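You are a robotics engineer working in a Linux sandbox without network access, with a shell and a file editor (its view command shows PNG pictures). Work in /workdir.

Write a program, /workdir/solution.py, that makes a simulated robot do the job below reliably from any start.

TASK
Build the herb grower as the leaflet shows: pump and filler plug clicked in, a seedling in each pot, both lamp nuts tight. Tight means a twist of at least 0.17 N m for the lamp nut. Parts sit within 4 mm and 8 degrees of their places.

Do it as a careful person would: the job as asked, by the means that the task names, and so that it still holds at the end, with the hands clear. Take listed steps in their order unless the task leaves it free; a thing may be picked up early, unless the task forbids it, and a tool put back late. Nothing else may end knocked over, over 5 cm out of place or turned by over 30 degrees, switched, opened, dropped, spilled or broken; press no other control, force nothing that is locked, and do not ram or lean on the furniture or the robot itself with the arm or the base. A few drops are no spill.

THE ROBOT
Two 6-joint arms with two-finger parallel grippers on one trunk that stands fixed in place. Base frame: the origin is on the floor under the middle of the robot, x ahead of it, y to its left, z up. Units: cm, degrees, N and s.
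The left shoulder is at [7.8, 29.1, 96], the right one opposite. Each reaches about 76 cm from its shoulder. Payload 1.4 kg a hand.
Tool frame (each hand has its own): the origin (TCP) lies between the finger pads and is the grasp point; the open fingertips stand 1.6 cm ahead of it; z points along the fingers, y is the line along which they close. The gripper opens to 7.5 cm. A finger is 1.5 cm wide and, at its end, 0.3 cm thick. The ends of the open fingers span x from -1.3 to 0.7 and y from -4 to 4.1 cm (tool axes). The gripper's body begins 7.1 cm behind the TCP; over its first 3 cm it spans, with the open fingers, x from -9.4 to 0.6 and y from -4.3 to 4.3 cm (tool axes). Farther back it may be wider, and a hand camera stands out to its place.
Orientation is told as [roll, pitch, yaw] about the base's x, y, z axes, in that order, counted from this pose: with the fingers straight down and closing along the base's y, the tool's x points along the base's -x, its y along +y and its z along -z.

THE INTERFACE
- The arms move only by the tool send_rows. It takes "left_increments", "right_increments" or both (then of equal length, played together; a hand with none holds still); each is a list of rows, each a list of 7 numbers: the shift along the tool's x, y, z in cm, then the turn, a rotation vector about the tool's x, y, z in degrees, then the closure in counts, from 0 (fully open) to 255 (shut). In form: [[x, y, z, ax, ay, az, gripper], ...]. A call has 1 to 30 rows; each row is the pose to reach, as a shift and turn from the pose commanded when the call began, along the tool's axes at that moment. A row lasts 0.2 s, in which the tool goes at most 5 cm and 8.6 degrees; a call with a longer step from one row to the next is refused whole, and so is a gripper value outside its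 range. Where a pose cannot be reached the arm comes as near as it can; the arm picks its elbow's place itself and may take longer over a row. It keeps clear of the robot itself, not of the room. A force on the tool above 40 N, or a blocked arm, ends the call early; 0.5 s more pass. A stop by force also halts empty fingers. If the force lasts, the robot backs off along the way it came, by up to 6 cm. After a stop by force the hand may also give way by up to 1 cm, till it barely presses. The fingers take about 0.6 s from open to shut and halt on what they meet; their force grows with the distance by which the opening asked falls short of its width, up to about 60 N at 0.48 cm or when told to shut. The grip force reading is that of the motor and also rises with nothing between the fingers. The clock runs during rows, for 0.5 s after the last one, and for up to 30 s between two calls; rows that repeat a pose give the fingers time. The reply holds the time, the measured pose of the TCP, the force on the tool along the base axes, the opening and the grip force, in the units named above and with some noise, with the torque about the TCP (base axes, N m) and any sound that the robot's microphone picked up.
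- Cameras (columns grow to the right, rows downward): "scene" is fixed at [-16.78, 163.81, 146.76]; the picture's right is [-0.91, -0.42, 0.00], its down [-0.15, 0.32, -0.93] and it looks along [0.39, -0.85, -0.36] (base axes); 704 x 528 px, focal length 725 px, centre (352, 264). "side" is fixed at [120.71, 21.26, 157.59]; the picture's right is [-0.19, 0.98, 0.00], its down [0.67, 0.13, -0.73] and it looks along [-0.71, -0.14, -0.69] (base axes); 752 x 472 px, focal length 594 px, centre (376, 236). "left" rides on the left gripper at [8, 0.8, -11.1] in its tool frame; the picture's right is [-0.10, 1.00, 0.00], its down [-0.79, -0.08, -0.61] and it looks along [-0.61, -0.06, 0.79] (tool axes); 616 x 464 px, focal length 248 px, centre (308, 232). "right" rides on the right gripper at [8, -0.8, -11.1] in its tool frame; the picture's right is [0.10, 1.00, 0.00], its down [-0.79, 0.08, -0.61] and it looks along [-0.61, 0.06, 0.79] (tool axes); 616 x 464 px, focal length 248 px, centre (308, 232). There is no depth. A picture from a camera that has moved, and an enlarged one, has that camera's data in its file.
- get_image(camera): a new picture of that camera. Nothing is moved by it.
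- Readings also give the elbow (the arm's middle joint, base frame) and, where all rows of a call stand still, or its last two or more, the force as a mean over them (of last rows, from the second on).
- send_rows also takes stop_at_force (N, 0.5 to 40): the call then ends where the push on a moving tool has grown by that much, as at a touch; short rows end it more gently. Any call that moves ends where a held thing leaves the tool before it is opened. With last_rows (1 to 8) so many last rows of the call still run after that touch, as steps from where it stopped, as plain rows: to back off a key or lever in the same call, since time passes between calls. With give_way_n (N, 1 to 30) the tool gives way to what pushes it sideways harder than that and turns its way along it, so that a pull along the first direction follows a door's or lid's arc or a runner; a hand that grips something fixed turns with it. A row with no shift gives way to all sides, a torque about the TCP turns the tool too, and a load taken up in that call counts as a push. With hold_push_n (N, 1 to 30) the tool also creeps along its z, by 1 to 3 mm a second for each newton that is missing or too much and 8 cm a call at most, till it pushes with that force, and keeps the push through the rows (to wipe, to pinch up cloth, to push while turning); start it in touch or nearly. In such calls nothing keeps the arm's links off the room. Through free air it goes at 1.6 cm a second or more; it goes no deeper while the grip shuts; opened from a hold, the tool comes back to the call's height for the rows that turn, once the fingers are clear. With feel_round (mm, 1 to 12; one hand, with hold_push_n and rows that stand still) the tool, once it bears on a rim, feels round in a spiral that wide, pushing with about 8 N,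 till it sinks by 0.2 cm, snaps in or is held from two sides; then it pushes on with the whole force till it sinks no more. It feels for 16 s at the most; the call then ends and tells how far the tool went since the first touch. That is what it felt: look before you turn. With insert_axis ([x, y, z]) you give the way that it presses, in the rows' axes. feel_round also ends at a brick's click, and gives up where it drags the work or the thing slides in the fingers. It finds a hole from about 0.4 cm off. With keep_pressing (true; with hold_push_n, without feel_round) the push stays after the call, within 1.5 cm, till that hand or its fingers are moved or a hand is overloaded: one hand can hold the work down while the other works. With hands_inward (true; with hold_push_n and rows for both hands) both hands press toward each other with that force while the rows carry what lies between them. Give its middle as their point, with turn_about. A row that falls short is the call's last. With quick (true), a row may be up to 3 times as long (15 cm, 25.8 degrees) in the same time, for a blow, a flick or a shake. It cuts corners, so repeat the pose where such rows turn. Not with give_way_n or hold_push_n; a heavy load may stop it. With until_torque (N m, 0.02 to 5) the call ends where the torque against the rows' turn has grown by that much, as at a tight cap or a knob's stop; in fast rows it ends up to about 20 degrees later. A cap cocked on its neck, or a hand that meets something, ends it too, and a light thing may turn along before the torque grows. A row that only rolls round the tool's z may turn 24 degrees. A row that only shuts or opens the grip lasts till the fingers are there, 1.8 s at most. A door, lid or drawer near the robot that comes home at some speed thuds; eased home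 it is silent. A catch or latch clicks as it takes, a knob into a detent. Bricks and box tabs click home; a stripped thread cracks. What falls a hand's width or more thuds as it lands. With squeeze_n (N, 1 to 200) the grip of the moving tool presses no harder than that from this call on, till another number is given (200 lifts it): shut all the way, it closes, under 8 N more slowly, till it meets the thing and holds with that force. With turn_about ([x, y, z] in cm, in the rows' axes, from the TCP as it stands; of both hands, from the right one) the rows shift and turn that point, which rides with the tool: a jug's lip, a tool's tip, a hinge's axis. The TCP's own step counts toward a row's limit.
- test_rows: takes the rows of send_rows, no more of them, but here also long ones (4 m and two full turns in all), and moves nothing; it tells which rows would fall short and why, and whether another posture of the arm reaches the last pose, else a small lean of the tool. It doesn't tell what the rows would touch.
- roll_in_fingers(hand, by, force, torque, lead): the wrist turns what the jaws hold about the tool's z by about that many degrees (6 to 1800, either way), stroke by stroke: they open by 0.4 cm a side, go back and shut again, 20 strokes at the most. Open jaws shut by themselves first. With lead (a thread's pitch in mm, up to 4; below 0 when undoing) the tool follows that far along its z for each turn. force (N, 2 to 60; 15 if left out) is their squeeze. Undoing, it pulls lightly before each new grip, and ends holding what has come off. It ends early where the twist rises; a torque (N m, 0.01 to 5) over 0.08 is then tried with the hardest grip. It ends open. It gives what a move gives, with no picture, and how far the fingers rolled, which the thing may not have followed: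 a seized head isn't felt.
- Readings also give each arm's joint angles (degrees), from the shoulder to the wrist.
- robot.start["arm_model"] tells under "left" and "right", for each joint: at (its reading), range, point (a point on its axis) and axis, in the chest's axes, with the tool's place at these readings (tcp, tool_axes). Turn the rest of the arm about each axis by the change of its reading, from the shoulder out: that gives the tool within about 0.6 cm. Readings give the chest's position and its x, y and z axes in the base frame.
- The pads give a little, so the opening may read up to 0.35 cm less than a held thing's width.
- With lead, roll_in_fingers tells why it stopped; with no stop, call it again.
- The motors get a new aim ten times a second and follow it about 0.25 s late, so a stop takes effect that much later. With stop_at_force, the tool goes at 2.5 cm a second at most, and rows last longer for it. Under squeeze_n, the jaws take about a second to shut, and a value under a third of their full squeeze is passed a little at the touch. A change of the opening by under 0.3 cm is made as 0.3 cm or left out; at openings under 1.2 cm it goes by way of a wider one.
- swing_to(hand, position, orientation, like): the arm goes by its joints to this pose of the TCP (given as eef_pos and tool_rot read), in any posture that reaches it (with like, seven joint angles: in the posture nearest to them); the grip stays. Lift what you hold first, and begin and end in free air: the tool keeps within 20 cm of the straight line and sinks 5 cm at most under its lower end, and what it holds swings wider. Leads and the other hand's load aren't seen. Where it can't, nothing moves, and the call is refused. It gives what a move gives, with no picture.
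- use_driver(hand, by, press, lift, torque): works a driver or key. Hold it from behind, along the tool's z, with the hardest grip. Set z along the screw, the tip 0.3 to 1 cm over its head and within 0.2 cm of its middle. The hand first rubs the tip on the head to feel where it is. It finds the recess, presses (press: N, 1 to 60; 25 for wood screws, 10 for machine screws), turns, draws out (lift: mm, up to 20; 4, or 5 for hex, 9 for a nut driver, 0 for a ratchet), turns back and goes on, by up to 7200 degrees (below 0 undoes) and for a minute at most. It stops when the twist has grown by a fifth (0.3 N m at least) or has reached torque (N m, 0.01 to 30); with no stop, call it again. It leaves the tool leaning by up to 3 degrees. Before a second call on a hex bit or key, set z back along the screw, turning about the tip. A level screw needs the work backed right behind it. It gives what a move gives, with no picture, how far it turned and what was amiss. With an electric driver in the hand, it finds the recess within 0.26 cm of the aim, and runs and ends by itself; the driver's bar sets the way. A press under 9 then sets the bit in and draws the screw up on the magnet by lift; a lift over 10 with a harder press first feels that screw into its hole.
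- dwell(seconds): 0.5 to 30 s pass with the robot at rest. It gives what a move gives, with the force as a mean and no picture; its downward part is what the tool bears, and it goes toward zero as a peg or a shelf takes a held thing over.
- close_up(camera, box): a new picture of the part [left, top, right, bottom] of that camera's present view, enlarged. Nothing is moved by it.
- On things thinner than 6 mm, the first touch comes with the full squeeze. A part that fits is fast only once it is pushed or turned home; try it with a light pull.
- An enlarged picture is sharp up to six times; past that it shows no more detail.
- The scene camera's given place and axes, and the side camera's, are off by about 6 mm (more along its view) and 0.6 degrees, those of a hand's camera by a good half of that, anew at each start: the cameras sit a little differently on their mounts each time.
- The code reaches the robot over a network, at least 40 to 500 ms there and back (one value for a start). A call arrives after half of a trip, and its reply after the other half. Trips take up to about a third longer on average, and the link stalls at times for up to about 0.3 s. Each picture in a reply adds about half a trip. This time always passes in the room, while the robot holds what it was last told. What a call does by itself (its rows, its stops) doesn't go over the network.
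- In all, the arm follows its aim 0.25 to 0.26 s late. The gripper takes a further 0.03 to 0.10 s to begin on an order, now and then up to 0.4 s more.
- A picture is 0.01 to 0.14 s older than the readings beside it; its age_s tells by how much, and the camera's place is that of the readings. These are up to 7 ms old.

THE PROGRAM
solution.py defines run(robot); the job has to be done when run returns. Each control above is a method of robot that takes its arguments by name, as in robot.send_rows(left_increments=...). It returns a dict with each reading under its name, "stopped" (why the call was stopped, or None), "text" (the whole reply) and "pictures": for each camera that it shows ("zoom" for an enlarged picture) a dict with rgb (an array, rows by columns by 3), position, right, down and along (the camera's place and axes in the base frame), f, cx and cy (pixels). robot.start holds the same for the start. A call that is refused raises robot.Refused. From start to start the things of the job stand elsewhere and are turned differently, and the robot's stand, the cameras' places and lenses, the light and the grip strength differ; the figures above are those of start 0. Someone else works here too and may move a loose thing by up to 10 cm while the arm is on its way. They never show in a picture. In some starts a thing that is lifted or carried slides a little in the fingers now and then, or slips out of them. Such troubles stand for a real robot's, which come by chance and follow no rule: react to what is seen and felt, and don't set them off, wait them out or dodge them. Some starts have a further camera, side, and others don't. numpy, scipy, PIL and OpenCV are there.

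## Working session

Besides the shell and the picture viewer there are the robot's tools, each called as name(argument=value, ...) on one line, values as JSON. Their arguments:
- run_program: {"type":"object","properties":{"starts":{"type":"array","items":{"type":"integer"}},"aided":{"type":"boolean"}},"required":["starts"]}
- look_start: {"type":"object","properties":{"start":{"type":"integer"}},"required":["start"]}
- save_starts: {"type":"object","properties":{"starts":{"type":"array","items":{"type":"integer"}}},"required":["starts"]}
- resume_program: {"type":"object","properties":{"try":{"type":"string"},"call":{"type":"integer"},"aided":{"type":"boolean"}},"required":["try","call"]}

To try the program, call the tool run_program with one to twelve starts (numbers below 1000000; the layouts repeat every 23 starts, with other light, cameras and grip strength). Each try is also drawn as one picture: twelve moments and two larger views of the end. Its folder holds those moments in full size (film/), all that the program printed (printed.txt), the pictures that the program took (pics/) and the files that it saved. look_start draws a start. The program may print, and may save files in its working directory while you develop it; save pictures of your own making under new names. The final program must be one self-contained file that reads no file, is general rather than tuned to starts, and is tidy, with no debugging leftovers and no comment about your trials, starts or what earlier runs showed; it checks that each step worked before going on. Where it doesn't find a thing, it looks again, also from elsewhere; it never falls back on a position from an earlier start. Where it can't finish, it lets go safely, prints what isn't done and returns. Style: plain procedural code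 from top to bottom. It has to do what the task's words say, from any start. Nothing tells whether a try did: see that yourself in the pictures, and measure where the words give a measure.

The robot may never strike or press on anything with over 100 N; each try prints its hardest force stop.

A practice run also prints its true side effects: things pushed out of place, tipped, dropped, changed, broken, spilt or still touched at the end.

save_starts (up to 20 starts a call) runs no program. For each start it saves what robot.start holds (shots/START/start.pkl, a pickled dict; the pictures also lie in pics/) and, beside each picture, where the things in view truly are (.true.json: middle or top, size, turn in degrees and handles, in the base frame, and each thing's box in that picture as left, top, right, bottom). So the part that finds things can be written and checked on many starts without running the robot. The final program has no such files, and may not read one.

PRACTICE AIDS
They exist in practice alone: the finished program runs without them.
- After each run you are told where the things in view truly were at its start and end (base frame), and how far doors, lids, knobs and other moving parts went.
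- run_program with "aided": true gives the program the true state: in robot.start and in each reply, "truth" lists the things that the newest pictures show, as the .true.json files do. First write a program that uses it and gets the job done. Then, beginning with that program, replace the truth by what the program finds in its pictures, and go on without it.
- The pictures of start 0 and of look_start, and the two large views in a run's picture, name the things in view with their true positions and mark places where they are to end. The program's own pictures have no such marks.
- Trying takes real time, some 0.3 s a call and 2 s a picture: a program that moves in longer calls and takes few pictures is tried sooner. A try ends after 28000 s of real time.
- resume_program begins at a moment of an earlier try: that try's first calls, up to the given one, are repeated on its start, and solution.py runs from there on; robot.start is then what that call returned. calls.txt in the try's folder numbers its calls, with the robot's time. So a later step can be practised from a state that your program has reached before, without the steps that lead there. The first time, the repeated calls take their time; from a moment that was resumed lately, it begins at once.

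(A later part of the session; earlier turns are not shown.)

```bash
cd /workdir && cat src/plan.py src/arms.py
```

```text
# ---------------------------------------------------------------- keeping clear of things

CHANCE = np.random.default_rng(0)


def world_of(bodies, other_arm):
    return dict(bodies=bodies, skin=np.vstack([apply(body["T"], body["shape"]["skin"]) for body in bodies]), other=other_arm)


def world_for(hand, *but):
    """What an arm has to keep clear of: the scene and the other arm, less its own load and some bodies."""
    bodies = [body for body in JOB["scene"] if all(body is not other for other in (ARMS[hand]["load"], *but))]
    return world_of(bodies, robot_bodies(other_of(hand)))


def other_of(hand):
    return HANDS[hand == "left"]


def carried_by(hand):
    return ARMS[hand]["load"] and (ARMS[hand]["load"], ARMS[hand]["grasp"])


def room_of(movers, world, most=2.5):
    """The least distance from some bodies to a world, told up to `most`."""
    points = np.vstack([apply(body["T"], body["shape"]["skin"]) for body in movers])
    near = world["skin"][np.all((world["skin"] > points.min(0) - most) & (world["skin"] < points.max(0) + most), axis=1)]
    least = clearances(points, world["bodies"], most).min()
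    return min(least, clearances(near, movers, most).min()) if len(near) and least > 0 else least


def room_at(hand, q, width, world, carried=None, most=2.5):
    """How clear of a world an arm is, with a body and its place in the tool's frame if it carries one.

    The fingers, whose shape and place are known best, may come nearer than the rest."""
    arm = arm_bodies(hand, q, width)
    load = [dict(carried[0], T=arm[0]["T"] @ carried[1])] if carried else []
    least = most
    for movers, grace in ((arm[:1] + load, 0), (arm[1:3], JOB["grace"]), (arm[5:], -0.5), (arm[4:5], -0.5)):
        least = min(least, room_of(movers, world, least - grace) + grace)
        if least < 0.4:
            return least
    points = np.vstack([apply(body["T"], body["shape"]["skin"][::3]) for body in arm + load])
    return clearances(points, world["other"], least + 5).min() - 5


def raised(q, by):
    return np.clip(q + [0, -by, 0, 0.7 * by, 0, 0], np.minimum(q, JOINT_LOW + 8), np.maximum(q, JOINT_HIGH - 8))


def route(hand, goal, width):
    """A clear path of joint angles from where an arm is to a goal, where its fingers are to have a width, or None.

    Branches are grown from both ends till they meet."""
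    arm, world = ARMS[hand], world_for(hand)
    ends, widths = [arm["true"], goal], [arm["width"], width]
    places = np.array([chain(hand, q)[0][:3, 3] for q in ends])
    rooms = np.array([room_at(hand, *end, world, carried_by(hand)) for end in zip(ends, widths)])
    nearest = min(9, *map(outreach, ends)) - 1

    def clear(q):
        distances = np.linalg.norm(places - chain(hand, q)[0][:3, 3], axis=1)
        needed = min(2.0, *(np.minimum(rooms, 0.7 * rooms) - 0.1 + 0.15 * distances))
        return outreach(q) > nearest and room_at(hand, q, widths[distances.argmin()], world, carried_by(hand)) > needed

    def free(a, b):
        return all(map(clear, CHANCE.permutation(by_joints(hand, a, b, 1.5, 5))))
    trees = [[[end]] for end in ends]
    for count in range(1, 700):
        tree, other = trees[count % 2], trees[1 - count % 2]
        if count < 8:
            branch = [tree[0][0], raised(tree[0][0], (0, 6, 14, 26)[count // 2])]
        else:
            stem, spread = tree[CHANCE.integers(len(tree), size=2).max()], CHANCE.uniform(2, 14)
            q = raised(stem[-1], spread) + CHANCE.normal(0, spread, 6) * [0.6, 0.6, 1, 1, 1.5, 2]
            branch = stem + [np.clip(q, np.minimum(stem[-1], JOINT_LOW + 12), np.maximum(stem[-1], JOINT_HIGH - 12))]
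        if free(*branch[-2:]):
            tree.append(branch)
            for rest in sorted(other, key=lambda rest: np.linalg.norm(rest[-1] - branch[-1]))[:4]:
                if free(branch[-1], rest[-1]):
                    return shortened(hand, (branch + rest[::-1])[::1 - 2 * (count % 2)], free)
    return None


def shortened(hand, stops, free):
    """The path through some joint angles, leaving out those that it can freely do without."""
    path = []
    while len(stops) > 1:
        skip = next(i for i in range(len(stops) - 1, 0, -1) if i == 1 or free(stops[0], stops[i]))
        path, stops = path + by_joints(hand, stops[0], stops[skip]) + [stops[skip]], stops[skip:]
    return path


def path_through(hand, poses):
    path = [reach(hand, T, 0.5) for T in poses]
    if any(q is None for q in path):
        raise Trouble("a pose is out of the %s arm's reach" % hand)
    return path


def strain(q):
    """A cost for joints that are near the ends of their ranges, endless beyond them."""
    spare = leeway(q)
    cost = 4 * (ramp(spare, np.array([10, 10, 30, 15, 15, 15]), 0) ** 2).sum(-1)
    return np.where((spare.min(-1) > 3) & (outreach(q) > 7), cost, np.inf)


def viewpoints(hand, point, distance, toward):
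    """Joint angles from which a hand's camera has a free view of a point, from as near a direction as may be."""
    arm, world = ARMS[hand], world_for(hand)
    turns = np.array([tool_turn(*angles) for angles in
                      itertools.product(range(-180, 180, 15), range(-40, 61, 10), (-30, -15, 0, 15, 30))])
    poses = np.tile(np.eye(4), (len(turns), 1, 1))
    sight = turns @ unit([-0.3, 0, 1])
    poses[:, :3, :3], poses[:, :3, 3] = turns, point - distance * sight - turns @ arm["mount"][:3, 3]
    q = joints_for(hand, poses)
    cost = strain(q) + 8 * sight @ unit(toward) + np.abs(np.nan_to_num(q) - arm["true"]).max(1) / 150
    for i in np.argsort(cost)[:min(150, np.isfinite(cost).sum())]:
        free = cast(point - distance * sight[i], sight[i:i + 1], world["bodies"] + world["other"])[0][0] > distance - 3.5
        if free and reach(hand, poses[i]) is not None and room_at(hand, q[i], arm["width"], world, carried_by(hand)) > 2:
            yield q[i]


def go(hand, goal, width=None):
    """Take an arm to some joint angles by a clear way. The fingers are given any new width half way there, in free air."""
    arm = ARMS[hand]
    path = route(hand, goal, width or arm["width"])
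    if path is None:
        say('no route', hand)  # DEV
        raise Trouble("no clear way for the %s arm" % hand)
    if width:
        half = len(path) // 2
        follow(hand, path[:half])
        path, arm["counts"] = path[half:], counts_for(width)
    arm["lead"] = np.zeros(6)
    follow(hand, path)
    if max(np.divide(gap(arm["command"], arm["read"]), (0.7, 2))) > 1:
        say('resync', gap(arm["command"], arm["read"]))  # DEV
        anchor(hand)


def park(hand):
    """Take an arm up and to its own side."""
    if abs(ARMS[hand]["true"] - parked(hand)).max() > 5:
        go(hand, parked(hand))


def parked(hand):
    return ARMS[hand].get("post", np.array([35 * SIDE[hand], -15, 100, 60, 0, 0]))


def face_tank(hand):
    """Choose the wrist angles with which a parked arm watches the tank."""
    def cost(q):
        C = chain(hand, q)[0] @ ARMS[hand]["mount"]
        return angle(C[:3, :3] @ [0, -0.5, 1], middle_of(*of_kind("tank")) + 8 * UP - C[:3, 3]) + 0.3 * abs(q[4]) + 0.1 * abs(q[3] - 60)
    wrists = itertools.product(range(0, 81, 8), range(-64, 65, 8), range(-100, 101, 10))
    ARMS[hand]["post"] = min((np.r_[parked(hand)[:3], wrist] for wrist in wrists), key=cost)


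def nearer_hand(point):
    return HANDS[int(point[1] < 0)]


def aim(hand, point, distance, toward=UP):
    """Bring a hand's camera to where it sees a point. Tells whether that could be done."""
    for q in itertools.islice(viewpoints(hand, point, distance, toward), 3):
        with contextlib.suppress(Trouble):
            go(hand, q)
            return True
    return False


# ---------------------------------------------------------------- choosing grasps and the way to a seat

# For each part: its width where it is gripped, the squeeze, the turn about its axis that changes nothing, the depth to
# which it goes into its seat, and the grips: place along its length, height of the fingertips on it and a cost.
WIDTHS = dict(pump=2.78, deck=2.98, plug=2.9, pot=4.58, seedling=2.98, post=1.38, bar=3.8, nut=2.36)
SQUEEZES = dict(pump=200, deck=200, plug=200, pot=10, seedling=1, post=200, bar=200, nut=200)
SYMMETRY = dict(pump=15, deck=180, plug=15, pot=15, seedling=15, post=90, bar=180, nut=15)
DEPTHS = dict(pump=0.6, deck=0.7, plug=0.6, pot=3.2, seedling=4.0, post=3.15, bar=2.2, nut=0.9)
GRIPS = dict(pump=((0, 1.35, 0),), deck=((0, 1.3, 0),), plug=((0, 1.05, 0),), pot=((0, 3.1, 0),), seedling=((0, 3.7, 0),),
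             post=((0, 12.5, 0), (0, 10, 0), (0, 7, 1), (0, 3.5, 2)), nut=((0, 0.2, 0), (-0.45, 0.2, 5), (0.45, 0.2, 5)),
             bar=tuple((x, 0.2, x * x / 12) for x in (0, -3, 3, -6, 6, -9, 9, -13, 13)))
FALLS = dict(pot=0.5, seedling=1.25)
TOPS = dict(pump=3.95, plug=1.8)
PAD = 0.9
TIP = np.array([(-0.7, 0, 0.65), (0.4, 0, 0.65), (0.7, 0, -0.1), (-1.25, 0, -0.1)])


def grasps_of(kind):
    """Tool poses in a part's frame that hold it, and their costs."""
    headings = range(0, 180, 15) if kind == "deck" else (0,)
    tilts = range(-60, 61, 5) if kind in ("deck", "bar") else range(-135, 136, 5)
    grasps, costs = [], []
    for (x, tips, cost), heading, tilt in itertools.product(GRIPS[kind], headings, tilts):
        R = tool_turn(heading, tilt)
        if kind == "post":
            x = np.sign(tilt) * (0.42 - (np.sign(tilt) * TIP @ R[0]).max())
        grasps.append(pose([x, 0, tips - (TIP @ R[2]).min()], R) @ pose([0, 0, -PAD]))
        costs.append(cost)
    return np.array(grasps), np.array(costs)


def spins_of(kind):
    return np.array([pose(R=turn([0, 0, a])) for a in range(0, 360, SYMMETRY[kind])])


def awkwardness(hand, tools):
    """A cost for tool poses that are strained, tilted or far off; endless where out of reach or in the table."""
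    lowest = np.min([tools[..., 2, :] @ np.r_[corner, 1] for corner in PALM_CORNERS], axis=0)
    far = ramp(np.linalg.norm(tools[..., :2, 3] - ARM_BASE[hand][:2], axis=-1), 45, 80)
    return np.where(lowest > JOB["table"] + 0.5, strain(joints_for(hand, tools)) + 5 * far + 3 * (1 + tools[..., 2, 2]), np.inf)


def over(hand, T, rise):
    """The tool pose from which to come down on a pose: straight above it, or drawn in where that is out of reach."""
    inward = unit((ARM_BASE[hand] - T[:3, 3]) * [1, 1, 0])
    poses = (shifted(T, rise * (UP + slant * inward)) for slant in (0, 0.15, 0.3))
    return next((above for above in poses if reach(hand, above) is not None), None)


def hover(hand, T, rise, width=None):
    """Bring a hand over a pose, by a clear way."""
    above = over(hand, T, rise)
    if above is None:
        raise Trouble("a pose is out of the %s arm's reach" % hand)
    go(hand, joints_for(hand, above), width)


def crowding(hand, T, rise, width, world):
    """A cost for how near the hand comes to things on its way down to a pose; endless where it can't get there."""
    above = over(hand, T, rise)
    rooms = []
    for share in (0, 1, 0.15, 0.35, 0.55, 0.78):
        q = None if above is None else reach(hand, between(T, above, share), 2)
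        rooms.append(0 if q is None else room_at(hand, q, width, world, most=1.3 + (share == 1)))
        if rooms[-1] < 0.5 + 0.3 * (share == 1):
            return np.inf
    stretch = ramp(leeway(joints_for(hand, above))[2], 22, 6)
    return 6 * (1.3 - min(rooms[1:])) + 2 * (1.3 - rooms[0]) + 3 * (2.3 - rooms[1]) + 6 * stretch


def free_rests(body, count=200, tipped=0):
    """Poses in which a part could be put down for a while, on the mat or the table, well clear of edges and all else.

    They may be tipped by up to an angle, so that the part touches down with one edge."""
    kind, mat = body["kind"], of_kind("mat")[0]
    rests = []
    tilts = [tilt for tilt in RESTS[kind] if tilt not in (45, 180)]
    for _ in range(60 * count):
        place = apply(mat["T"], CHANCE.uniform(-1, 1, 3) * [58, 22, 0] + JOB["table"] * UP)
        floor = "mat" if clearances(place[None], [mat])[0] < 0 else "table"
        tilt = CHANCE.choice(tilts + tilts[-1:]) + CHANCE.uniform(-tipped, tipped)
        T = resting(kind, *place[:2], JOB[floor], tilt, CHANCE.uniform(0, 360))["T"]
        points = apply(T, body["shape"]["skin"])
        rim = cv2.convexHull(np.float32([apply(one["T"], one["shape"]["points"])[:, :2] for one in of_kind(floor)]))
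        if all(cv2.pointPolygonTest(rim, point[:2], True) > (1 if floor == "mat" else 4) for point in points[::3]) and \
                clearances(points, [one for one in JOB["scene"] if one is not body and one["kind"] not in ("table", floor)], 1.6).min() > 1.5:
            rests.append(T)
            if len(rests) == count:
                break
    return rests


def plan_moves(body, seat, rests, start=None):
    """The cheapest way to get a part to its seat, by way of any of the rests, as (hand, tool pose, next rest) for the
    first move, with the cost of them all. The next rest is None if it goes straight there. Gives None if there is no way."""
    kind = body["kind"]
    grasps, costs = grasps_of(kind)
    stations = np.array([body["T"] if start is None else start, shifted(seat, FALLS.get(kind, 0) * UP)] + rests)
    tools = stations[:, None, None] @ spins_of(kind) @ grasps[:, None]
    table = np.stack([awkwardness(hand, tools) for hand in HANDS], 1) + costs[:, None]
    for h, hand in enumerate(HANDS):
        table[1, h] += 10 * JOB["tries"][hand] + 30 * ramp(leeway(joints_for(hand, tools[1]))[..., 2], 24, 8)
    if kind == "nut" and seat[2, 3] > JOB["table"] + 10:
        table[1, :, grasps[:, 2, :3] @ tool_turn(0, 45)[2] < 0.99] = np.inf
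    tools = np.broadcast_to(tools[:, None], (*table.shape, 4, 4))
    checked, feared, worlds = np.zeros(table.shape, bool), 0, {}
    for count in range(3000):
        if count % 20 == 0:
            feared += 0.5
            table[~checked] += 0.5
            best = table.min(3).reshape(len(stations), -1)
        totals, trail = np.r_[0, np.full(len(stations) - 1, np.inf)], []
        for _ in range(4):
            holding = totals[:, None] + best
            arriving = holding.min(0) + best + 12
            totals = arriving.min(1)
            trail.append((totals[1], holding.argmin(0), arriving.argmin(1)))
        moves = int(np.argmin([total for total, _, _ in trail]))
        if np.isinf(trail[moves][0]):
            return None
        used, station = [], 1
        for _, sources, holds in trail[moves::-1]:
            used += [(station, holds[station]), (sources[holds[station]], holds[station])]
            station = used[-1][0]
        entries = [(n, *divmod(hold, len(grasps))) for n, hold in used]
        entries = [(*entry, table[entry].argmin()) for entry in entries]
        doubtful = sorted(entry for entry in entries if not checked[entry])
        if not doubtful:
            if start is None and rests: print('   plan',kind,round(trail[moves][0],1),checked.sum(),*['\n      %s %s %s tilt %d th %d c%.1f %s'%(HANDS[e[1]][0],e[0],stations[e[0]][:3,3],angle(stations[e[0]][:3,2],UP),np.degrees(np.arctan2(-grasps[e[2]][2,0],-grasps[e[2]][2,2])),table[e],joints_for(HANDS[e[1]],tools[e]).round()) for e in entries[::-1]])  # DEV
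            return HANDS[entries[-1][1]], tools[entries[-1]], stations[entries[-2][0]] if moves else None, trail[moves][0]
        n, h, k, _ = entry = doubtful[0]
        if (n, h) not in worlds:
            worlds[n, h] = world_with(HANDS[h], body, stations[n])
        table[entry] += crowding(HANDS[h], tools[entry], rise_of(kind, n == 1), opening_for(kind, n == 1), worlds[n, h]) - feared
        checked[entry], best[n, h * len(grasps) + k] = True, table[n, h, k].min()
    return None


def rise_of(kind, seated):
    return (6.5 if kind == "pump" else DEPTHS[kind] + 2) if seated else 5


def opening_for(kind, seated):
    return WIDTHS[kind] + (0.8 if seated else 1.5)


def world_with(hand, body, T):
    """The world as it would be with a part elsewhere and the other arm parked."""
    bodies = [dict(other, T=T) if other is body else other for other in JOB["scene"]]
    return world_of(bodies, arm_bodies(other_of(hand), parked(other_of(hand)), 7.5))


# ---------------------------------------------------------------- where an arm truly is

JOB = {}
ARMS = {}

# An arm's faults: joint zeros, sag per N m, backlash, the slack of joint 5, the trim and the camera's seat.
# The trim is a shift and turn of the whole arm, made by the joints, that takes out most of what the zeros do to the tool.
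ZEROS, SAG, LASH, SLACK, TRIM, SEAT = (slice(a, b) for a, b in ((0, 6), (6, 12), (12, 18), (18, 19), (19, 25), (25, 31)))
USUAL_FAULTS = np.r_[[0] * 6, 0, 0.044, 0.04, 0.34, 0.33, 0.3, -0.1, [-0.045] * 5, 0.15, 0.08, 0, -0.18, 0, -0.72, [0] * 7]
FAULT_DOUBT = np.r_[1, 0.7, 0.7, [3.5] * 3, [0.008] * 3, [0.08] * 3, [0.03] * 6, 0.05, [0.12] * 3, [0.15] * 3, [0.3] * 6]
TRIM_PER_ZERO = np.array([[0, 0, 0.46, 0.41, 0, 0], [0, 0, 0, 0, -0.142, 0.079], [0, 0, 0.18, -0.081, 0, 0],
                          [0, 0, 0, 0, 0, 0], [0, -0.88, -0.33, 0, 0, 0], [-1, 0, 0, 0, -0.246, 0]])
MOST_TRIM = 8.6


class Trouble(Exception):
    """A step that didn't go as it should."""


def begin(robot):
    JOB.clear()
    JOB.update(robot=robot, scene=[dict(kind="trunk", shape=TRUNK, T=pose())], lenses={}, lost={}, clicked=False)
    for camera, picture in robot.start["pictures"].items():
        JOB["lenses"][camera] = dict(lens_of(picture), T=camera_read(picture), gain=np.ones(3, np.float32))
    for hand in HANDS:
        read = pose_read(hand, robot.start)
        ARMS[hand] = dict(command=read, aim=read, lead=np.zeros(6), way=np.zeros(6), counts=0, load=None, faults=USUAL_FAULTS.copy(),
                          mount=inv(read) @ camera_read(robot.start["pictures"][hand]))
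    note(robot.start)
    begin_step()


def begin_step():
    """Start the count of failed attempts and of each hand's tries anew, and ask the usual room for the fingers."""
    JOB.update(attempt=0, tries=dict.fromkeys(HANDS, 0), grace=0.4)


def lens_of(picture):
    return dict(f=picture["f"], centre=np.array([picture["cx"], picture["cy"]]) - 0.5, size=np.array(picture["rgb"].shape[1::-1]))


def camera_read(picture):
    axes = np.array([picture["right"], picture["down"], picture["along"]]).T
    return pose(picture["position"], Rotation.from_matrix(axes).as_matrix())


def joint_errors(hand, q, way):
    """How far the joints are from their readings, and how that changes with each of the arm's faults."""
    T, places, axes = chain(hand, q)
    centres = np.array([places[1], (places[1] + places[2]) / 2, (places[2] + places[3]) / 2,
                        places[4] + 5 * axes[4], places[4], apply(T, [-4.2, 0, -9])])
    borne = np.triu(np.tile([0, 1.5, 1.0, 0.45, 0.4, 0.7], (6, 1))) * 0.0981
    levers = borne @ centres - borne.sum(1)[:, None] * places
    torques = axes[:, 1] * levers[:, 0] - axes[:, 0] * levers[:, 1]
    trimming = np.linalg.inv(np.c_[np.radians(np.cross(axes, ARM_BASE[hand] - places)), axes].T)
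    trim = trimming @ ARMS[hand]["faults"][TRIM]
    worst = np.abs(trim).argmax()
    effects = np.c_[np.eye(6), np.diag(torques), np.diag(way), np.eye(6)[4] * np.tanh(torques / 0.1),
                    trimming * MOST_TRIM / max(MOST_TRIM, abs(trim[worst])), np.zeros((6, 6))]
    errors = effects @ ARMS[hand]["faults"]
    if abs(trim[worst]) > MOST_TRIM:
        effects[:, TRIM] -= np.outer(trim / trim[worst], effects[worst, TRIM])
    return errors, effects


def readings_for(hand, true, way=np.zeros(6)):
    q = true
    for _ in range(4):
        q = np.maximum(true - joint_errors(hand, q, way)[0], JOINT_LOW - 1)
    return q


def seat_of(hand):
    seat = ARMS[hand]["faults"][SEAT]
    return pose(seat[:3], turn(seat[3:]))


def note(reply):
    """Take a reply's readings, and work out where the arms and their loads truly are."""
    JOB["reply"] = reply
    JOB["clicked"] |= any(line.startswith("heard") and ("snap" in line or "click" in line) for line in reply["text"].split("\n"))
    for hand, arm in ARMS.items():
        q = joints_read(hand, reply)
        true = q + joint_errors(hand, q, arm["way"])[0]
        arm.update(q=q, true=true, read=pose_read(hand, reply), width=reply[hand + "_grip_width"],
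                   force=np.array(reply.get(hand + "_mean force", reply[hand + "_ft_force"])),
                   moment=np.array(reply[hand + "_moment"]))
        arm["mend"] = chain(hand, true)[0] @ inv(chain(hand, q)[0])
        arm["T"] = arm["mend"] @ arm["read"]
        if arm["load"]:
            arm["load"]["T"] = arm["T"] @ arm["grasp"]


def ask(control, **arguments):
    reply = getattr(JOB["robot"], control)(**arguments)
    note(reply)
    return reply


def reach(hand, T, margin=3.0):
    """True joint angles for a true tool pose, or None where they or their readings would be out of range."""
    q = joints_for(hand, T)
    least = leeway(q).min()
    if margin < least < margin + MOST_TRIM:
        least = leeway(q - joint_errors(hand, q, np.zeros(6))[0]).min()
    return q if least > margin else None


def robot_bodies(hand):
    return arm_bodies(hand, ARMS[hand]["true"], ARMS[hand]["width"])


# ---------------------------------------------------------------- moving an arm

def counts_for(width):
    return int(np.clip(round((7.5 - width) * 34.3), 0, 255))


def commands_for(hand, path):
    """The poses to command for a path of true joint angles."""
    arm = ARMS[hand]
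    commands = []
    for before, q in zip([arm["true"]] + path, path):
        arm["way"] = np.clip(arm["way"] + (q - before) / 0.4, -1, 1)
        commands.append(chain(hand, readings_for(hand, q, arm["way"]))[0])
    arm["aim"] = chain(hand, path[-1])[0]
    return commands


def in_steps(start, poses, length=4.8, degrees=8.4):
    """The poses, with more between them wherever a step would be longer than allowed."""
    steps = []
    for A, B in zip([start] + poses, poses):
        count = max(1, math.ceil(max(np.divide(gap(A, B), (length, degrees)))))
        steps += [between(A, B, (i + 1) / count) for i in range(count)]
    return steps


def send(commands, **options):
    """Play commanded poses for one hand or both."""
    most = 25 if options.get("quick") else 8.4
    commands = {hand: in_steps(ARMS[hand]["command"], poses, 4.8, most) for hand, poses in commands.items()}
    count = max(map(len, commands.values()))
    for first in range(0, count, 30):
        rows = {}
        for hand, poses in commands.items():
            arm = ARMS[hand]
            batch = [poses[min(i, len(poses) - 1)] for i in range(first, min(first + 30, count))]
            steps = [inv(arm["command"]) @ T for T in batch]
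            rows[hand + "_increments"] = [[*D[:3, 3].tolist(), *turn_of(D).tolist(), arm["counts"]] for D in steps]
            arm["command"] = batch[-1]
        reply = ask("send_rows", **rows, **options)
        if reply["stopped"] or "out of reach" in reply["text"]:
            for hand in commands:
                anchor(hand)
            raise Trouble(reply["stopped"] or "an arm fell short of its aim")


def anchor(hand):
    """Command an arm to stand where it is, so that its commanded pose is known again."""
    arm, reply = ARMS[hand], JOB["reply"]
    arm.update(command=arm["read"], aim=arm["T"], lead=np.zeros(6))
    with contextlib.suppress(JOB["robot"].Refused):
        ask("swing_to", hand=hand, position=reply[hand + "_eef_pos"], orientation=reply[hand + "_tool_rot"],
            like=reply[hand + "_joint angles"])


def follow(hand, path, **options):
    send({hand: commands_for(hand, path)}, **options)


def by_joints(hand, a, b, length=3.5, degrees=7.0):
    """A path that turns all joints evenly from one set of angles to another."""
    poses = [chain(hand, a + (b - a) * s)[0] for s in np.linspace(0, 1, 5)]
    count = max(1, math.ceil(4 * np.max([np.divide(gap(A, B), (length, degrees)) for A, B in zip(poses, poses[1:])])))
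    return [a + (b - a) * (i + 1) / count for i in range(count)]
```

```bash
cd /workdir && cat src/parts.py src/hand.py src/find.py src/fit.py
```

```text
# ---------------------------------------------------------------- the kit

SOCKETS = (-15.2, 15.2)
POT_HOLES = (-10.6, -5.2, 5.2, 10.6)

SHAPES = dict(
    tank=shape(solid(block(13.87, 4.96, 0, 6.0, bevel=0.25), WHITE, [hollow(block(13.62, 4.72, 0.7, 6.0), True)]),
               *[solid(block(1.24, 1.24, 0, 5.55, x=x), WHITE, [hollow(block(0.76, 0.76, 2.4, 5.55, x=x), True)])
                 for x in SOCKETS],
               solid(lathe((1.77, 0.7), (1.77, 1.33)), GREEN, [hollow(lathe((1.45, 0.7), (1.45, 1.33)))]),
               solid(lathe((1.45, 0.7), (1.45, 0.72)), OTHER, (), False)),
    deck=shape(solid(block(13.9, 5.0, 0.7, 1.03), GREEN, [hollow(lathe((1.94, 0.7), (1.94, 1.03), x=x)) for x in POT_HOLES]),
               solid(block(13.4, 4.5, 0, 0.7), GREEN, [hollow(block(13.2, 4.3, 0, 0.7))]),
               solid(lathe((1.49, 1.03), (1.49, 3.07)), GREEN, [hollow(lathe((1.0, 1.03), (1.0, 3.07)))])),
    bar=shape(solid(block(16.8, 1.9, 0, 1.28), WHITE, [hollow(lathe((0.41, 0), (0.41, 1.28), x=x)) for x in SOCKETS]),
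              solid(block(10.95, 0.78, 1.28, 1.55), GREEN)),
    post=shape(solid(block(0.69, 0.69, 0, 14.95, bevel=0.06), METAL), solid(lathe((0.29, 14.95), (0.29, 17.0), (0.17, 17.15)), METAL)),
    pot=shape(solid(lathe((1.35, 0), (1.83, 3.18)), BLACK, [hollow(lathe((1.2, 0.3), (1.65, 3.18)), True)]),
              solid(lathe((2.29, 3.18), (2.29, 4.28)), BLACK, [hollow(lathe((1.7, 3.18), (1.7, 4.28)))])),
    pump=shape(solid(lathe((1.39, 0), (1.39, 2.4)), BLACK), solid(lathe((1.22, 2.4), (1.22, 3.95)), BLACK),
               solid(lathe((0.38, 3.95), (0.38, 4.47)), BLUE)),
    seedling=shape(solid(lathe((0.95, 0), (1.47, 2.8), (1.49, 4.8)), BROWN), solid(block(0.1, 0.1, 4.8, 6.7), GREEN, (), False)),
    plug=shape(solid(lathe((0.88, 0), (0.88, 0.6)), BLUE), solid(lathe((1.45, 0.6), (1.45, 1.8)), BLUE)),
    nut=shape(solid(lathe((1.19, 0), (1.24, 0.15), (1.24, 1.05), (1.19, 1.2)), GREEN, [hollow(lathe((0.32, 0), (0.32, 1.2)))])))

COUNTS = dict(tank=1, deck=1, bar=1, post=2, pot=4, pump=1, seedling=4, plug=1, nut=2)

# The tilts at which each part can rest, and the height over the table at which it is looked for.
RESTS = dict(tank=(0,), deck=(0,), bar=(0,), post=(90,), pot=(0, 75, 180), pump=(0, 92), seedling=(0, 80),
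             plug=(0, 45, 90, 180), nut=(0, 90))
HEIGHTS = dict(tank=6.3, deck=1.9, bar=2.0, post=2.4, pot=2.8, pump=1.9, seedling=2.0, plug=1.6, nut=1.2)


# ---------------------------------------------------------------- the shape of an arm

def finger(side):
    """One finger, from cross-sections given as (z, x from, x to, thickness); its pad lies in y = 0."""
    def through(*sections):
        return solid([(x, side * y, z) for z, x0, x1, thick in sections for x in (x0, x1) for y in (0, thick)], BLACK)
    return shape(through((1.55, -0.7, 0.4, 0.25), (0.8, -1.25, 0.7, 0.35), (-1.3, -2.65, 0.75, 0.65)),
                 through((-1.3, -3.4, 0.75, 1.2), (-5.1, -6.6, 0.9, 2.7)),
                 through((-4.0, -5.0, 0.8, 1.7), (-5.2, -9.9, 0.9, 2.2), (-7.0, -9.9, 0.9, 2.2)))


def palm(side):
    lens = pose([8.0, 0.76 * side, -11.1], turn([0, 0, 5.6 * side]) @ turn([0, -37.7, 0]))
    return shape(solid(block(5.15, 4.3, -8.3, -6.3, x=-4.3), BLACK),
                 solid(block(1.2, 1.6, -10.5, -8.3, x=-8.3), BLACK),
                 solid(block(3.0, 3.0, -19.8, -8.3, x=-4.4, bevel=1.75), BLACK),
                 solid(block(4.7, 0.6, -12.6, -11.5, x=3.3, y=0.5 * side), BLACK),
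                 solid(apply(lens, block(1.2, 1.2, -2.7, -0.2)), BLACK))


FINGERS = {side: finger(side) for side in (-1, 1)}
PALMS = {hand: palm(SIDE[hand]) for hand in HANDS}
PALM_CORNERS = [(x, y, -6.3) for x in (-9.45, 0.85) for y in (-4.3, 4.3)] + [(9.1, 0, -10.6), (10.6, 0, -12.5)]
WRIST_SHAPE = shape(solid(block(3.3, 3.6, -3.3, 4.4), BLACK), solid(block(3.5, 3.0, 3.0, 10.5, x=-6.8), BLACK))
FOREARM_SHAPE = shape(solid(block(3.5, 3.3, -4.0, 2.0, x=-2.5) + block(3.0, 3.3, 23.0, 25.0), WHITE))
UPPER_ARM_SHAPE = shape(solid(block(3.8, 4.2, -4.0, 30.0), WHITE))
TRUNK = shape(solid(block(12, 42, 78, 86, x=4), BLACK), solid(block(8, 8, 0, 78, x=2), BLACK))


def hand_bodies(hand, T, width):
    return [dict(kind="hand", shape=PALMS[hand], T=T)] + \
           [dict(kind="hand", shape=FINGERS[side], T=T @ pose([0, side * width / 2, 0])) for side in (-1, 1)]


def arm_bodies(hand, q, width):
    T, places, axes = chain(hand, q)
    bodies = hand_bodies(hand, T, width)
    for i, link in enumerate((UPPER_ARM_SHAPE, FOREARM_SHAPE, WRIST_SHAPE)):
        z = unit(places[i + 2] - places[i + 1])
        x = np.array([axes[1, 1] * z[2], -axes[1, 0] * z[2], axes[1, 0] * z[1] - axes[1, 1] * z[0]])
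        bodies.append(dict(kind="arm", shape=link, T=pose(places[i + 1], np.array([x, axes[1], z]).T)))
    return bodies


# ---------------------------------------------------------------- finding the parts

LOOK_ALIKES = (("tank",), ("deck",), ("bar",), ("plug",), ("nut",), ("pot", "pump", "seedling"), ("post",))
ALL_NUDGES = np.vstack([np.zeros(6), np.eye(6), -np.eye(6)])
LEVEL_NUDGES = ALL_NUDGES[~ALL_NUDGES[:, 2:5].any(1)]


def resting(kind, x, y, floor, tilt, yaw):
    """A part with its middle over a place, its axis tilted toward a direction and its lowest point on a floor."""
    form, R = SHAPES[kind], turn([0, 0, yaw]) @ turn([0, tilt, 0])
    middle = R @ form["middle"]
    return dict(kind=kind, shape=form, T=pose([x - middle[0], y - middle[1], floor - (form["points"] @ R[2]).min()], R))


def colour_map(views, z, known):
    """For each cell of the map at a height, how far the views agree on each colour there, leaving out known solids."""
    total = np.zeros((*MAP_SIZE, OTHER + 1), np.float32)
    for view in views:
        shown = np.float32(~view["hidden"])
        for pixels, depth in (project(view, points) for points in known):
            if depth.max() > 1:
                cv2.fillConvexPoly(shown, cv2.convexHull(np.int32(np.round(pixels[depth > 1]))), 0)
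        rgb, weight = from_above(view, view["smooth"], z), from_above(view, cv2.erode(shown, None), z) * sharpness(view, z)
        total[weight > 0.1] += colours_of(rgb[weight > 0.1] * view["gain"]) * weight[weight > 0.1, None]
    return total / (total[..., OTHER:] + 0.2)


def likely_places(kind, colours):
    """Places and directions at which a colour map looks most like a part from above."""
    size = int(SHAPES[kind]["radius"] / CELL) + 8
    cells = (np.indices((2 * size + 1,) * 2).reshape(2, -1).T - size) * CELL
    rays = unit(np.c_[cells, np.full(len(cells), -500)])
    best, yaws = np.zeros(MAP_SIZE, np.float32), np.zeros(MAP_SIZE)
    for yaw in range(0, 180, 4) if size > 25 else (0,):
        seen = cast(500 * UP, rays, [resting(kind, 0, 0, 0, RESTS[kind][0], yaw)])[2].reshape(2 * size + 1, -1)
        inside = seen != OTHER
        around = ndimage.binary_dilation(inside, iterations=7) & ~ndimage.binary_dilation(inside, iterations=2)
        score = sum(cv2.filter2D(colours[..., colour] ** 2, -1, (seen == colour) / inside.sum() - around / around.sum())
                    for colour in np.unique(seen[inside]))
        yaws[score > best] = yaw
        best = np.maximum(best, score)
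    peaks = (best == ndimage.maximum_filter(best, 13)) & (best > 0.12) & JOB["on table"]
    return np.c_[MAP[peaks], yaws[peaks]][np.argsort(-best[peaks])]


def best_views(views, point, count=6):
    """The nearest views that show a point."""
    def shows(view):
        pixel, depth = project(view, point)
        return in_picture(view, pixel, depth, 10) and not view["hidden"][int(pixel[1]), int(pixel[0])]
    return sorted(filter(shows, views), key=lambda view: np.linalg.norm(view["eye"]["T"][:3, 3] - point) / view["f"])[:count]


def patches_of(views, point, radius, scene):
    """Bundles of sight lines round a point, with the colours seen and what the known things explain of them."""
    patches = []
    spacing = max(0.3, radius / 25)
    for view in views:
        origin = view["eye"]["T"][:3, 3]
        across = np.linalg.svd([point - origin])[2][1:]
        grid = np.mgrid[-radius:radius:spacing, -radius:radius:spacing].reshape(2, -1).T
        points = point + grid[np.linalg.norm(grid, axis=1) < radius] @ across
        pixels, depth = project(view, points)
        u, v = np.clip(np.round(pixels), 0, view["size"] - 1).astype(int).T
        keep = in_picture(view, pixels, depth) & ~view["hidden"][v, u]
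        rays, suits = unit(points[keep] - origin), colours_of(view["smooth"][v[keep], u[keep]] * view["gain"])
        suits[:, OTHER] = 0.5
        depth, _, colour = cast(origin, rays, scene)
        patches.append(dict(origin=origin, rays=rays, suits=suits, depth=depth, area=spacing ** 2 / len(views),
                            explained=suits[np.arange(len(rays)), colour]))
    return patches


def likeness(body, patches):
    """How much more of the patches a body would explain, and how much of them it would cover, in cm2."""
    gain, area = 0.0, 0.0
    for patch in patches:
        depth, _, colour = cast(patch["origin"], patch["rays"], [body])
        k = np.flatnonzero(depth < patch["depth"])
        gain += (patch["suits"][k, colour[k]] - patch["explained"][k]).sum() * patch["area"]
        area += len(k) * patch["area"]
    return gain, area


def identify(views, guesses, nudges):
    """The part that best explains what the views show at one place, from guesses that are nudged about and fitted."""
    radius = max(guess["shape"]["radius"] for guess in guesses)
    patches = patches_of(views, np.mean([middle_of(guess) for guess in guesses], axis=0), radius + 2, JOB["scene"])
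    tried = []
    for guess in sorted(guesses, key=lambda guess: -likeness(guess, patches)[0]):
        if len(tried) < 5 and all(other["kind"] != guess["kind"] or angle(other["T"][:3, 2], guess["T"][:3, 2]) > 40
                                  for other in tried):
            for step in (1.0, 1.0, 0.7, 0.5, 0.3) * (len(nudges) // 6):
                nudged = [shifted(about(middle_of(guess), by[3:] * 40 / radius) @ guess["T"], by[:3]) for by in step * nudges]
                guess["T"] = max(nudged, key=lambda T: likeness(dict(guess, T=T), patches)[0])
            tried.append(fitted(guess, views, patches))
    best = max(tried, key=merit)
    if best["kind"] in ("pump", "post", "plug"):
        tried.append(fitted(dict(best, T=best["T"] @ about(best["shape"]["middle"] - 0.25 * UP, [180, 0, 0])), views, patches))
    print('     ',middle_of(best),len(views),*['%s %d g%.1f s%.2f m%.2f|'%(g['kind'],angle(g['T'][:3,2],UP),g['gain'],g['gain']/(g['area']+.01),g['match']) for g in sorted(tried,key=merit)[::-1][:3]])  # DEV
    return max(tried, key=merit)


def fitted(guess, views, patches):
    tilting = 40 / max(guess["shape"]["radius"], 2)
    fit(views, [alone(guess, 1.5, 1.5, 0.7, tilting, tilting, 30)], JOB["scene"], (1.0, 0.7, 0.4, 0.25), True)
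    guess["gain"], guess["area"] = likeness(guess, patches)
    return guess


def merit(guess):
    return guess["gain"] * (0.3 + guess["match"])


def admit(body, views, least):
    """Add a part to the scene if it fits well enough, set squarely on its floor if it fits about as well that way."""
    if body["match"] > least and body["gain"] > 0.3 + 0.3 * body["area"]:
        kind, T, middle = body["kind"], body["T"], middle_of(body)
        tilt = min((tilt for tilt in RESTS[kind] if tilt != 45), key=lambda tilt: abs(tilt - angle(T[:3, 2], UP)))
        yaw = np.degrees(np.arctan2(*T[1::-1, 2 if tilt % 180 else 0]))
        square = min((resting(kind, *middle[:2], JOB["table"] + floor, tilt, yaw) for floor in (0, 0.9, 1.7)),
                     key=lambda one: math.dist(middle_of(one), middle))
        fit(views, [alone(square, 0.5, 0.5, 0.02, 0.02, 0.02, 10)], JOB["scene"], (0.5, 0.25), True)
        apart = max(math.dist(middle_of(square), middle), angle(square["T"][:3, 2], T[:3, 2]) / 20)
        body["square"] = apart < (1 if square["match"] > body["match"] - 0.08 else 0.35)
        if SYMMETRY.get(kind, 180) < 90:
            body["T"] = pose(T[:3, 3], turn(np.degrees(np.arctan2(*T[1::-1, 2])) * UP) @ turn([0, angle(T[:3, 2], UP), 0]))
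        JOB["scene"].append(dict(body, T=square["T"]) if body["square"] else body)


def of_kind(*kinds):
    return [body for body in JOB["scene"] if body["kind"] in kinds]


def missing(kinds):
    return [kind for kind in kinds for _ in range(COUNTS[kind] - len(of_kind(kind)))]


def find_parts(views):
    """Add to the scene those missing parts that the views show lying free, the plainest first."""
    for kinds, least in itertools.product(LOOK_ALIKES, (0.72, 0.6, 0.45)):
        if not missing(kinds):
            continue
        z = JOB["table"] + HEIGHTS[kinds[0]]
        known = [apply(body["T"], body["shape"]["skin"]) for body in of_kind(*COUNTS, "board")]
        for x, y, yaw in likely_places(kinds[0], colour_map(views, z, known))[:len(missing(kinds)) + 3]:
            near = best_views(views, np.array([x, y, z]))
            guesses = [resting(kind, x, y, JOB["table"] + floor, tilt, yaw + spin) for kind in sorted(set(missing(kinds)))
                       for tilt in RESTS[kind] for floor in ((0.5, 1.6) if kind == "post" else (0.1, 0.9))
                       for spin in (range(0, 360, 180 if kind == "post" else 30) if tilt % 180 else (0,))]
            if guesses and len(near) > 1:
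                admit(identify(near, guesses, LEVEL_NUDGES), near, least)


def find_fallen(views, kind, place):
    """Add to the scene a part that lies anyhow near a place, on or in other things: there the views show its colour unexplained."""
    form = SHAPES[kind]
    points = np.mgrid[-20:20:0.8, -20:20:0.8, 0.6:23:0.8].reshape(3, -1).T + [*place[:2], JOB["table"]]
    room = clearances(points, JOB["scene"], 5)
    points = points[(room > 0.2) & (room < min(form["radius"] + 1, 5))]
    votes, voters = np.zeros(len(points)), np.full(len(points), 0.5)
    for view in views:
        origin, (pixels, depth) = view["eye"]["T"][:3, 3], project(view, points)
        u, v = np.clip(np.round(pixels), 0, view["size"] - 1).astype(int).T
        met, _, colour = cast(origin, unit(points - origin), JOB["scene"])
        suits = colours_of(view["smooth"][v, u] * view["gain"])
        shown = in_picture(view, pixels, depth) & ~view["hidden"][v, u] & (met > np.linalg.norm(points - origin, axis=1))
        votes += shown * suits[:, form["solids"][0]["colour"]] * (1 - 0.6 * suits[np.arange(len(points)), colour])
        voters += shown
    votes /= voters
    wanted = len(missing([kind]))
    for _ in range(3):
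        if len(missing([kind])) < wanted or np.sum(votes > 0.5) < 3:
            return
        cloud = points[votes > max(0.5, 0.75 * votes.max())]
        cloud = cloud[max(KDTree(cloud).query_ball_point(cloud, form["radius"]), key=len)]
        middle = cloud.mean(0)
        yaw = np.degrees(np.arctan2(*np.linalg.svd(cloud - middle, full_matrices=False)[2][0, 1::-1]))
        turns = [turn([0, 0, yaw + spin]) @ turn([0, tilt, 0]) for tilt in (0, 40, 65, 90, 115, 140, 180)
                 for spin in (range(0, 360, 30) if tilt % 180 else (0,))]
        near = best_views(views, middle)
        if len(near) > 1:
            admit(identify(near, [dict(kind=kind, shape=form, T=pose(middle, R) @ pose(-form["middle"])) for R in turns], ALL_NUDGES), near, 0.5)
        votes[np.linalg.norm(points - middle, axis=1) < form["radius"] + 1] = 0


def forget(body):
    JOB["scene"] = [other for other in JOB["scene"] if other is not body]


# ---------------------------------------------------------------- fitting shapes to pictures

CONTRASTS = np.array([[0.33, 0.7, -0.35], [0.33, -0.7, -0.35], [0.33, 0.0, 0.7]], np.float32)
SWELL = 0.04  # how much fatter or thinner than its shape a thing may look


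def outline(body, view, scene):
    """Points on the edges of a body that a view should show, with the colours expected on both sides.

    A face that is seen nearly edge on mirrors the room, so no colour is expected of it."""
    origin = view["eye"]["T"][:3, 3]
    eye = apply(inv(body["T"]), origin)
    a, b, left, right = body["shape"]["edges"].transpose(1, 0, 2)
    sees_left, sees_right = ((eye - a) * left).sum(1) > 0, ((eye - a) * right).sum(1) > 0
    shown = (sees_left != sees_right) | (sees_left & ((left * right).sum(1) < 0.5))
    a, b = a[shown], b[shown]
    spacing = np.maximum(4 * np.linalg.norm((a + b) / 2 - eye, axis=1) / view["f"], 0.05 + body["shape"]["radius"] / 80)
    local, which = along_edges(a, b, spacing)
    points = apply(body["T"], local)
    pixels, depth = project(view, points)
    keep = in_picture(view, pixels, depth)
    if keep.sum() < 6:
        return None
    local, points, pixels, depth, which = local[keep], points[keep], pixels[keep], depth[keep], which[keep]
    tangent = unit(project(view, points + 0.01 * unit(b - a)[which] @ body["T"][:3, :3].T)[0] - pixels)
    normal = tangent[:, ::-1] * [1, -1]
    scale = view["f"] / depth
    aside = np.maximum(1.2, 0.05 * scale)[:, None] * normal
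    bodies = [body] + [other for other in scene if other is not body] + view["arms"]
    met, who, colour = [v.reshape(5, -1) for v in
                        cast(origin, rays_of(view, np.vstack([pixels + k * aside for k in (0, -1, 1, -3, 3)])), bodies)]
    distance = np.linalg.norm(points - origin, axis=1)
    covered = (who > 0) & (met < distance - 0.3) & (who >= len(bodies) - len(view["arms"]))
    keep = (met[0] > distance - 0.15) & ~covered.any(0) & (who[1:3] == 0).any(0)
    keep &= (colour[1] != colour[2]) | ~np.isin(colour[1], (BLACK, BROWN))
    colour[1:3][(who[1:3] == who[3:]) & (np.abs(met[1:3] - met[3:]) * scale > 7 * np.linalg.norm(aside, axis=1))] = OTHER
    if keep.sum() < 6:
        return None
    return dict(body=body, view=view, local=local[keep], pixels=pixels[keep], normal=normal[keep], scale=scale[keep],
                colours=colour[1:3, keep].T, outward=(who[1, keep] == 0) * 1.0 - (who[2, keep] == 0))


def search_edges(line, reach):
    """Look across an outline, `reach` cm to either side, for the three likeliest edges at each point."""
    step = np.maximum(0.6, reach * line["scale"] / 14)
    steps = np.arange(-17, 18)
    across = line["pixels"][:, None] + (step[:, None] * steps)[..., None] * line["normal"][:, None]
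    sideways = (line["normal"][:, ::-1] * [1, -1] * np.maximum(1.2, 0.04 * line["scale"])[:, None])[:, None]
    rgb = sum(sample(line["view"]["smooth"], across + k * sideways) * line["view"]["gain"] for k in (-1, 0, 1)) / 3
    slope = np.linalg.norm((rgb[:, 2:] - rgb[:, :-2]) @ CONTRASTS, axis=2)
    before, here, after = slope[:, 1:-3], slope[:, 2:-2], slope[:, 3:-1]
    place = (steps[3:-3] + np.clip(0.5 * (after - before) / np.maximum(2 * here - before - after, 1e-3), -0.5, 0.5))
    place *= step[:, None]
    score = here ** 2 / (here ** 2 + 12.0 ** 2) * (here >= before) * (here > after) * (here > 4)
    score *= np.abs(place) < (reach * line["scale"] + 2)[:, None]
    suits = np.take_along_axis(colours_of(rgb), line["colours"][:, None], 2)
    unknown = line["colours"] == OTHER
    suits -= 0.7 * suits[..., ::-1] * (unknown > unknown[:, ::-1])[:, None]
    score *= (0.15 + 0.85 * suits[:, :-6, 0]) * (0.15 + 0.85 * suits[:, 6:, 1])
    best = np.argsort(-score, axis=1)[:, :3]
    line["found"], line["score"] = np.take_along_axis(place, best, 1), np.take_along_axis(score, best, 1)


def alone(body, *doubt):
    """A group of one body, with its doubt told about its middle."""
    return [body], doubt, pose(middle_of(body))


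def fit(views, groups, scene, reaches=(0.6, 0.25, 0.1), steady=False):
    """Move bodies, and within their doubt the cameras, till the outlines lie on the edges in the pictures.

    A group holds bodies that move as one, how far they may be from where they are believed to be, in cm and degrees,
    and the frame in which that is told. Each body is given the number of its outline points in view, the share of
    them that found an edge, and that share for the direction in which it is least."""
    eyes = {id(view["eye"]): view["eye"] for view in views}.values()
    bodies = [body for group in groups for body in group[0]]
    groups = groups + [([eye], (1e-3, 1e-3) if steady else eye["doubt"], eye["T"]) for eye in eyes]
    pivots = [frame[:3, 3].copy() for _, _, frame in groups]
    number = {id(thing): i for i, group in enumerate(groups) for thing in group[0]}
    firmness = block_diag(*[frame[:3, :3] / half ** 2 @ frame[:3, :3].T for _, doubt, frame in groups
                            for half in np.repeat(doubt, 6 // len(doubt)).reshape(2, 3)])
    slots, moved = np.arange(len(firmness)).reshape(-1, 6), np.zeros(len(firmness))
    lines = []
    for reach in reaches:
        lines = [line for view in views for body in bodies for line in [outline(body, view, scene)] if line]
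        for line in lines:
            search_edges(line, reach)
        for width in np.array([0.7, 0.5, 0.35, 0.25, 0.2]) * reach:
            H, g = firmness.copy(), -firmness @ moved
            for line in lines:
                body, view = line["body"], line["view"]
                C = view["eye"]["T"]
                points = apply(body["T"], line["local"])
                pixels, depth = project(view, points)
                misses = line["found"] - ((pixels - line["pixels"]) * line["normal"]).sum(1)[:, None]
                trust = line["score"] / (1 + misses ** 2 / (1 + (1.5 * width * line["scale"][:, None]) ** 2)) ** 2
                pick = np.arange(len(trust)), trust.argmax(1)
                noise = np.hypot(0.6, 0.03 * line["scale"])
                line["off"] = np.where(line["score"][pick] > 0.08, np.abs(misses[pick]) / noise, np.inf)
                weight = trust[pick] / noise ** 2 / (3 + len(noise) / (10 * body["shape"]["radius"]))
                pull = np.c_[view["f"] * line["normal"], -((pixels - view["centre"]) * line["normal"]).sum(1)]
                pull = line["pull"] = pull / np.maximum(depth, 1)[:, None] @ C[:3, :3].T
                i, j = number[id(body)], number[id(view["eye"])]
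                J = np.c_[pull, np.radians(np.cross(points - pivots[i], pull)), -pull, -np.radians(np.cross(points - pivots[j], pull))]
                k, swell = np.r_[slots[i], slots[j]], SWELL * line["outward"] * line["scale"]
                weighed = (J - np.outer(swell, swell * weight @ J) / (1 + swell * weight @ swell)) * weight[:, None]
                H[np.ix_(k, k)] += weighed.T @ J
                g[k] += weighed.T @ misses[pick]
            change = np.linalg.solve(H, g)
            moved += change
            for group, pivot, step in zip(groups, pivots, change.reshape(-1, 6)):
                for thing in group[0]:
                    thing["T"] = shifted(about(pivot, step[3:]) @ thing["T"], step[:3])
                pivot += step[:3]
    for body in bodies:
        off = np.concatenate([line["off"] for line in lines if line["body"] is body] + [[np.inf]])
        pull = unit(np.vstack([line["pull"] for line in lines if line["body"] is body] + [UP]))
        near = off < 3.5
        shares = np.linalg.eigvals(np.linalg.solve(pull.T @ pull + np.eye(3), pull[near].T @ pull[near] + near.mean() * np.eye(3)))
        body.update(seen=len(off) - 1, match=np.mean(off < 2), weakest=shares.real.min())
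    return lines
```

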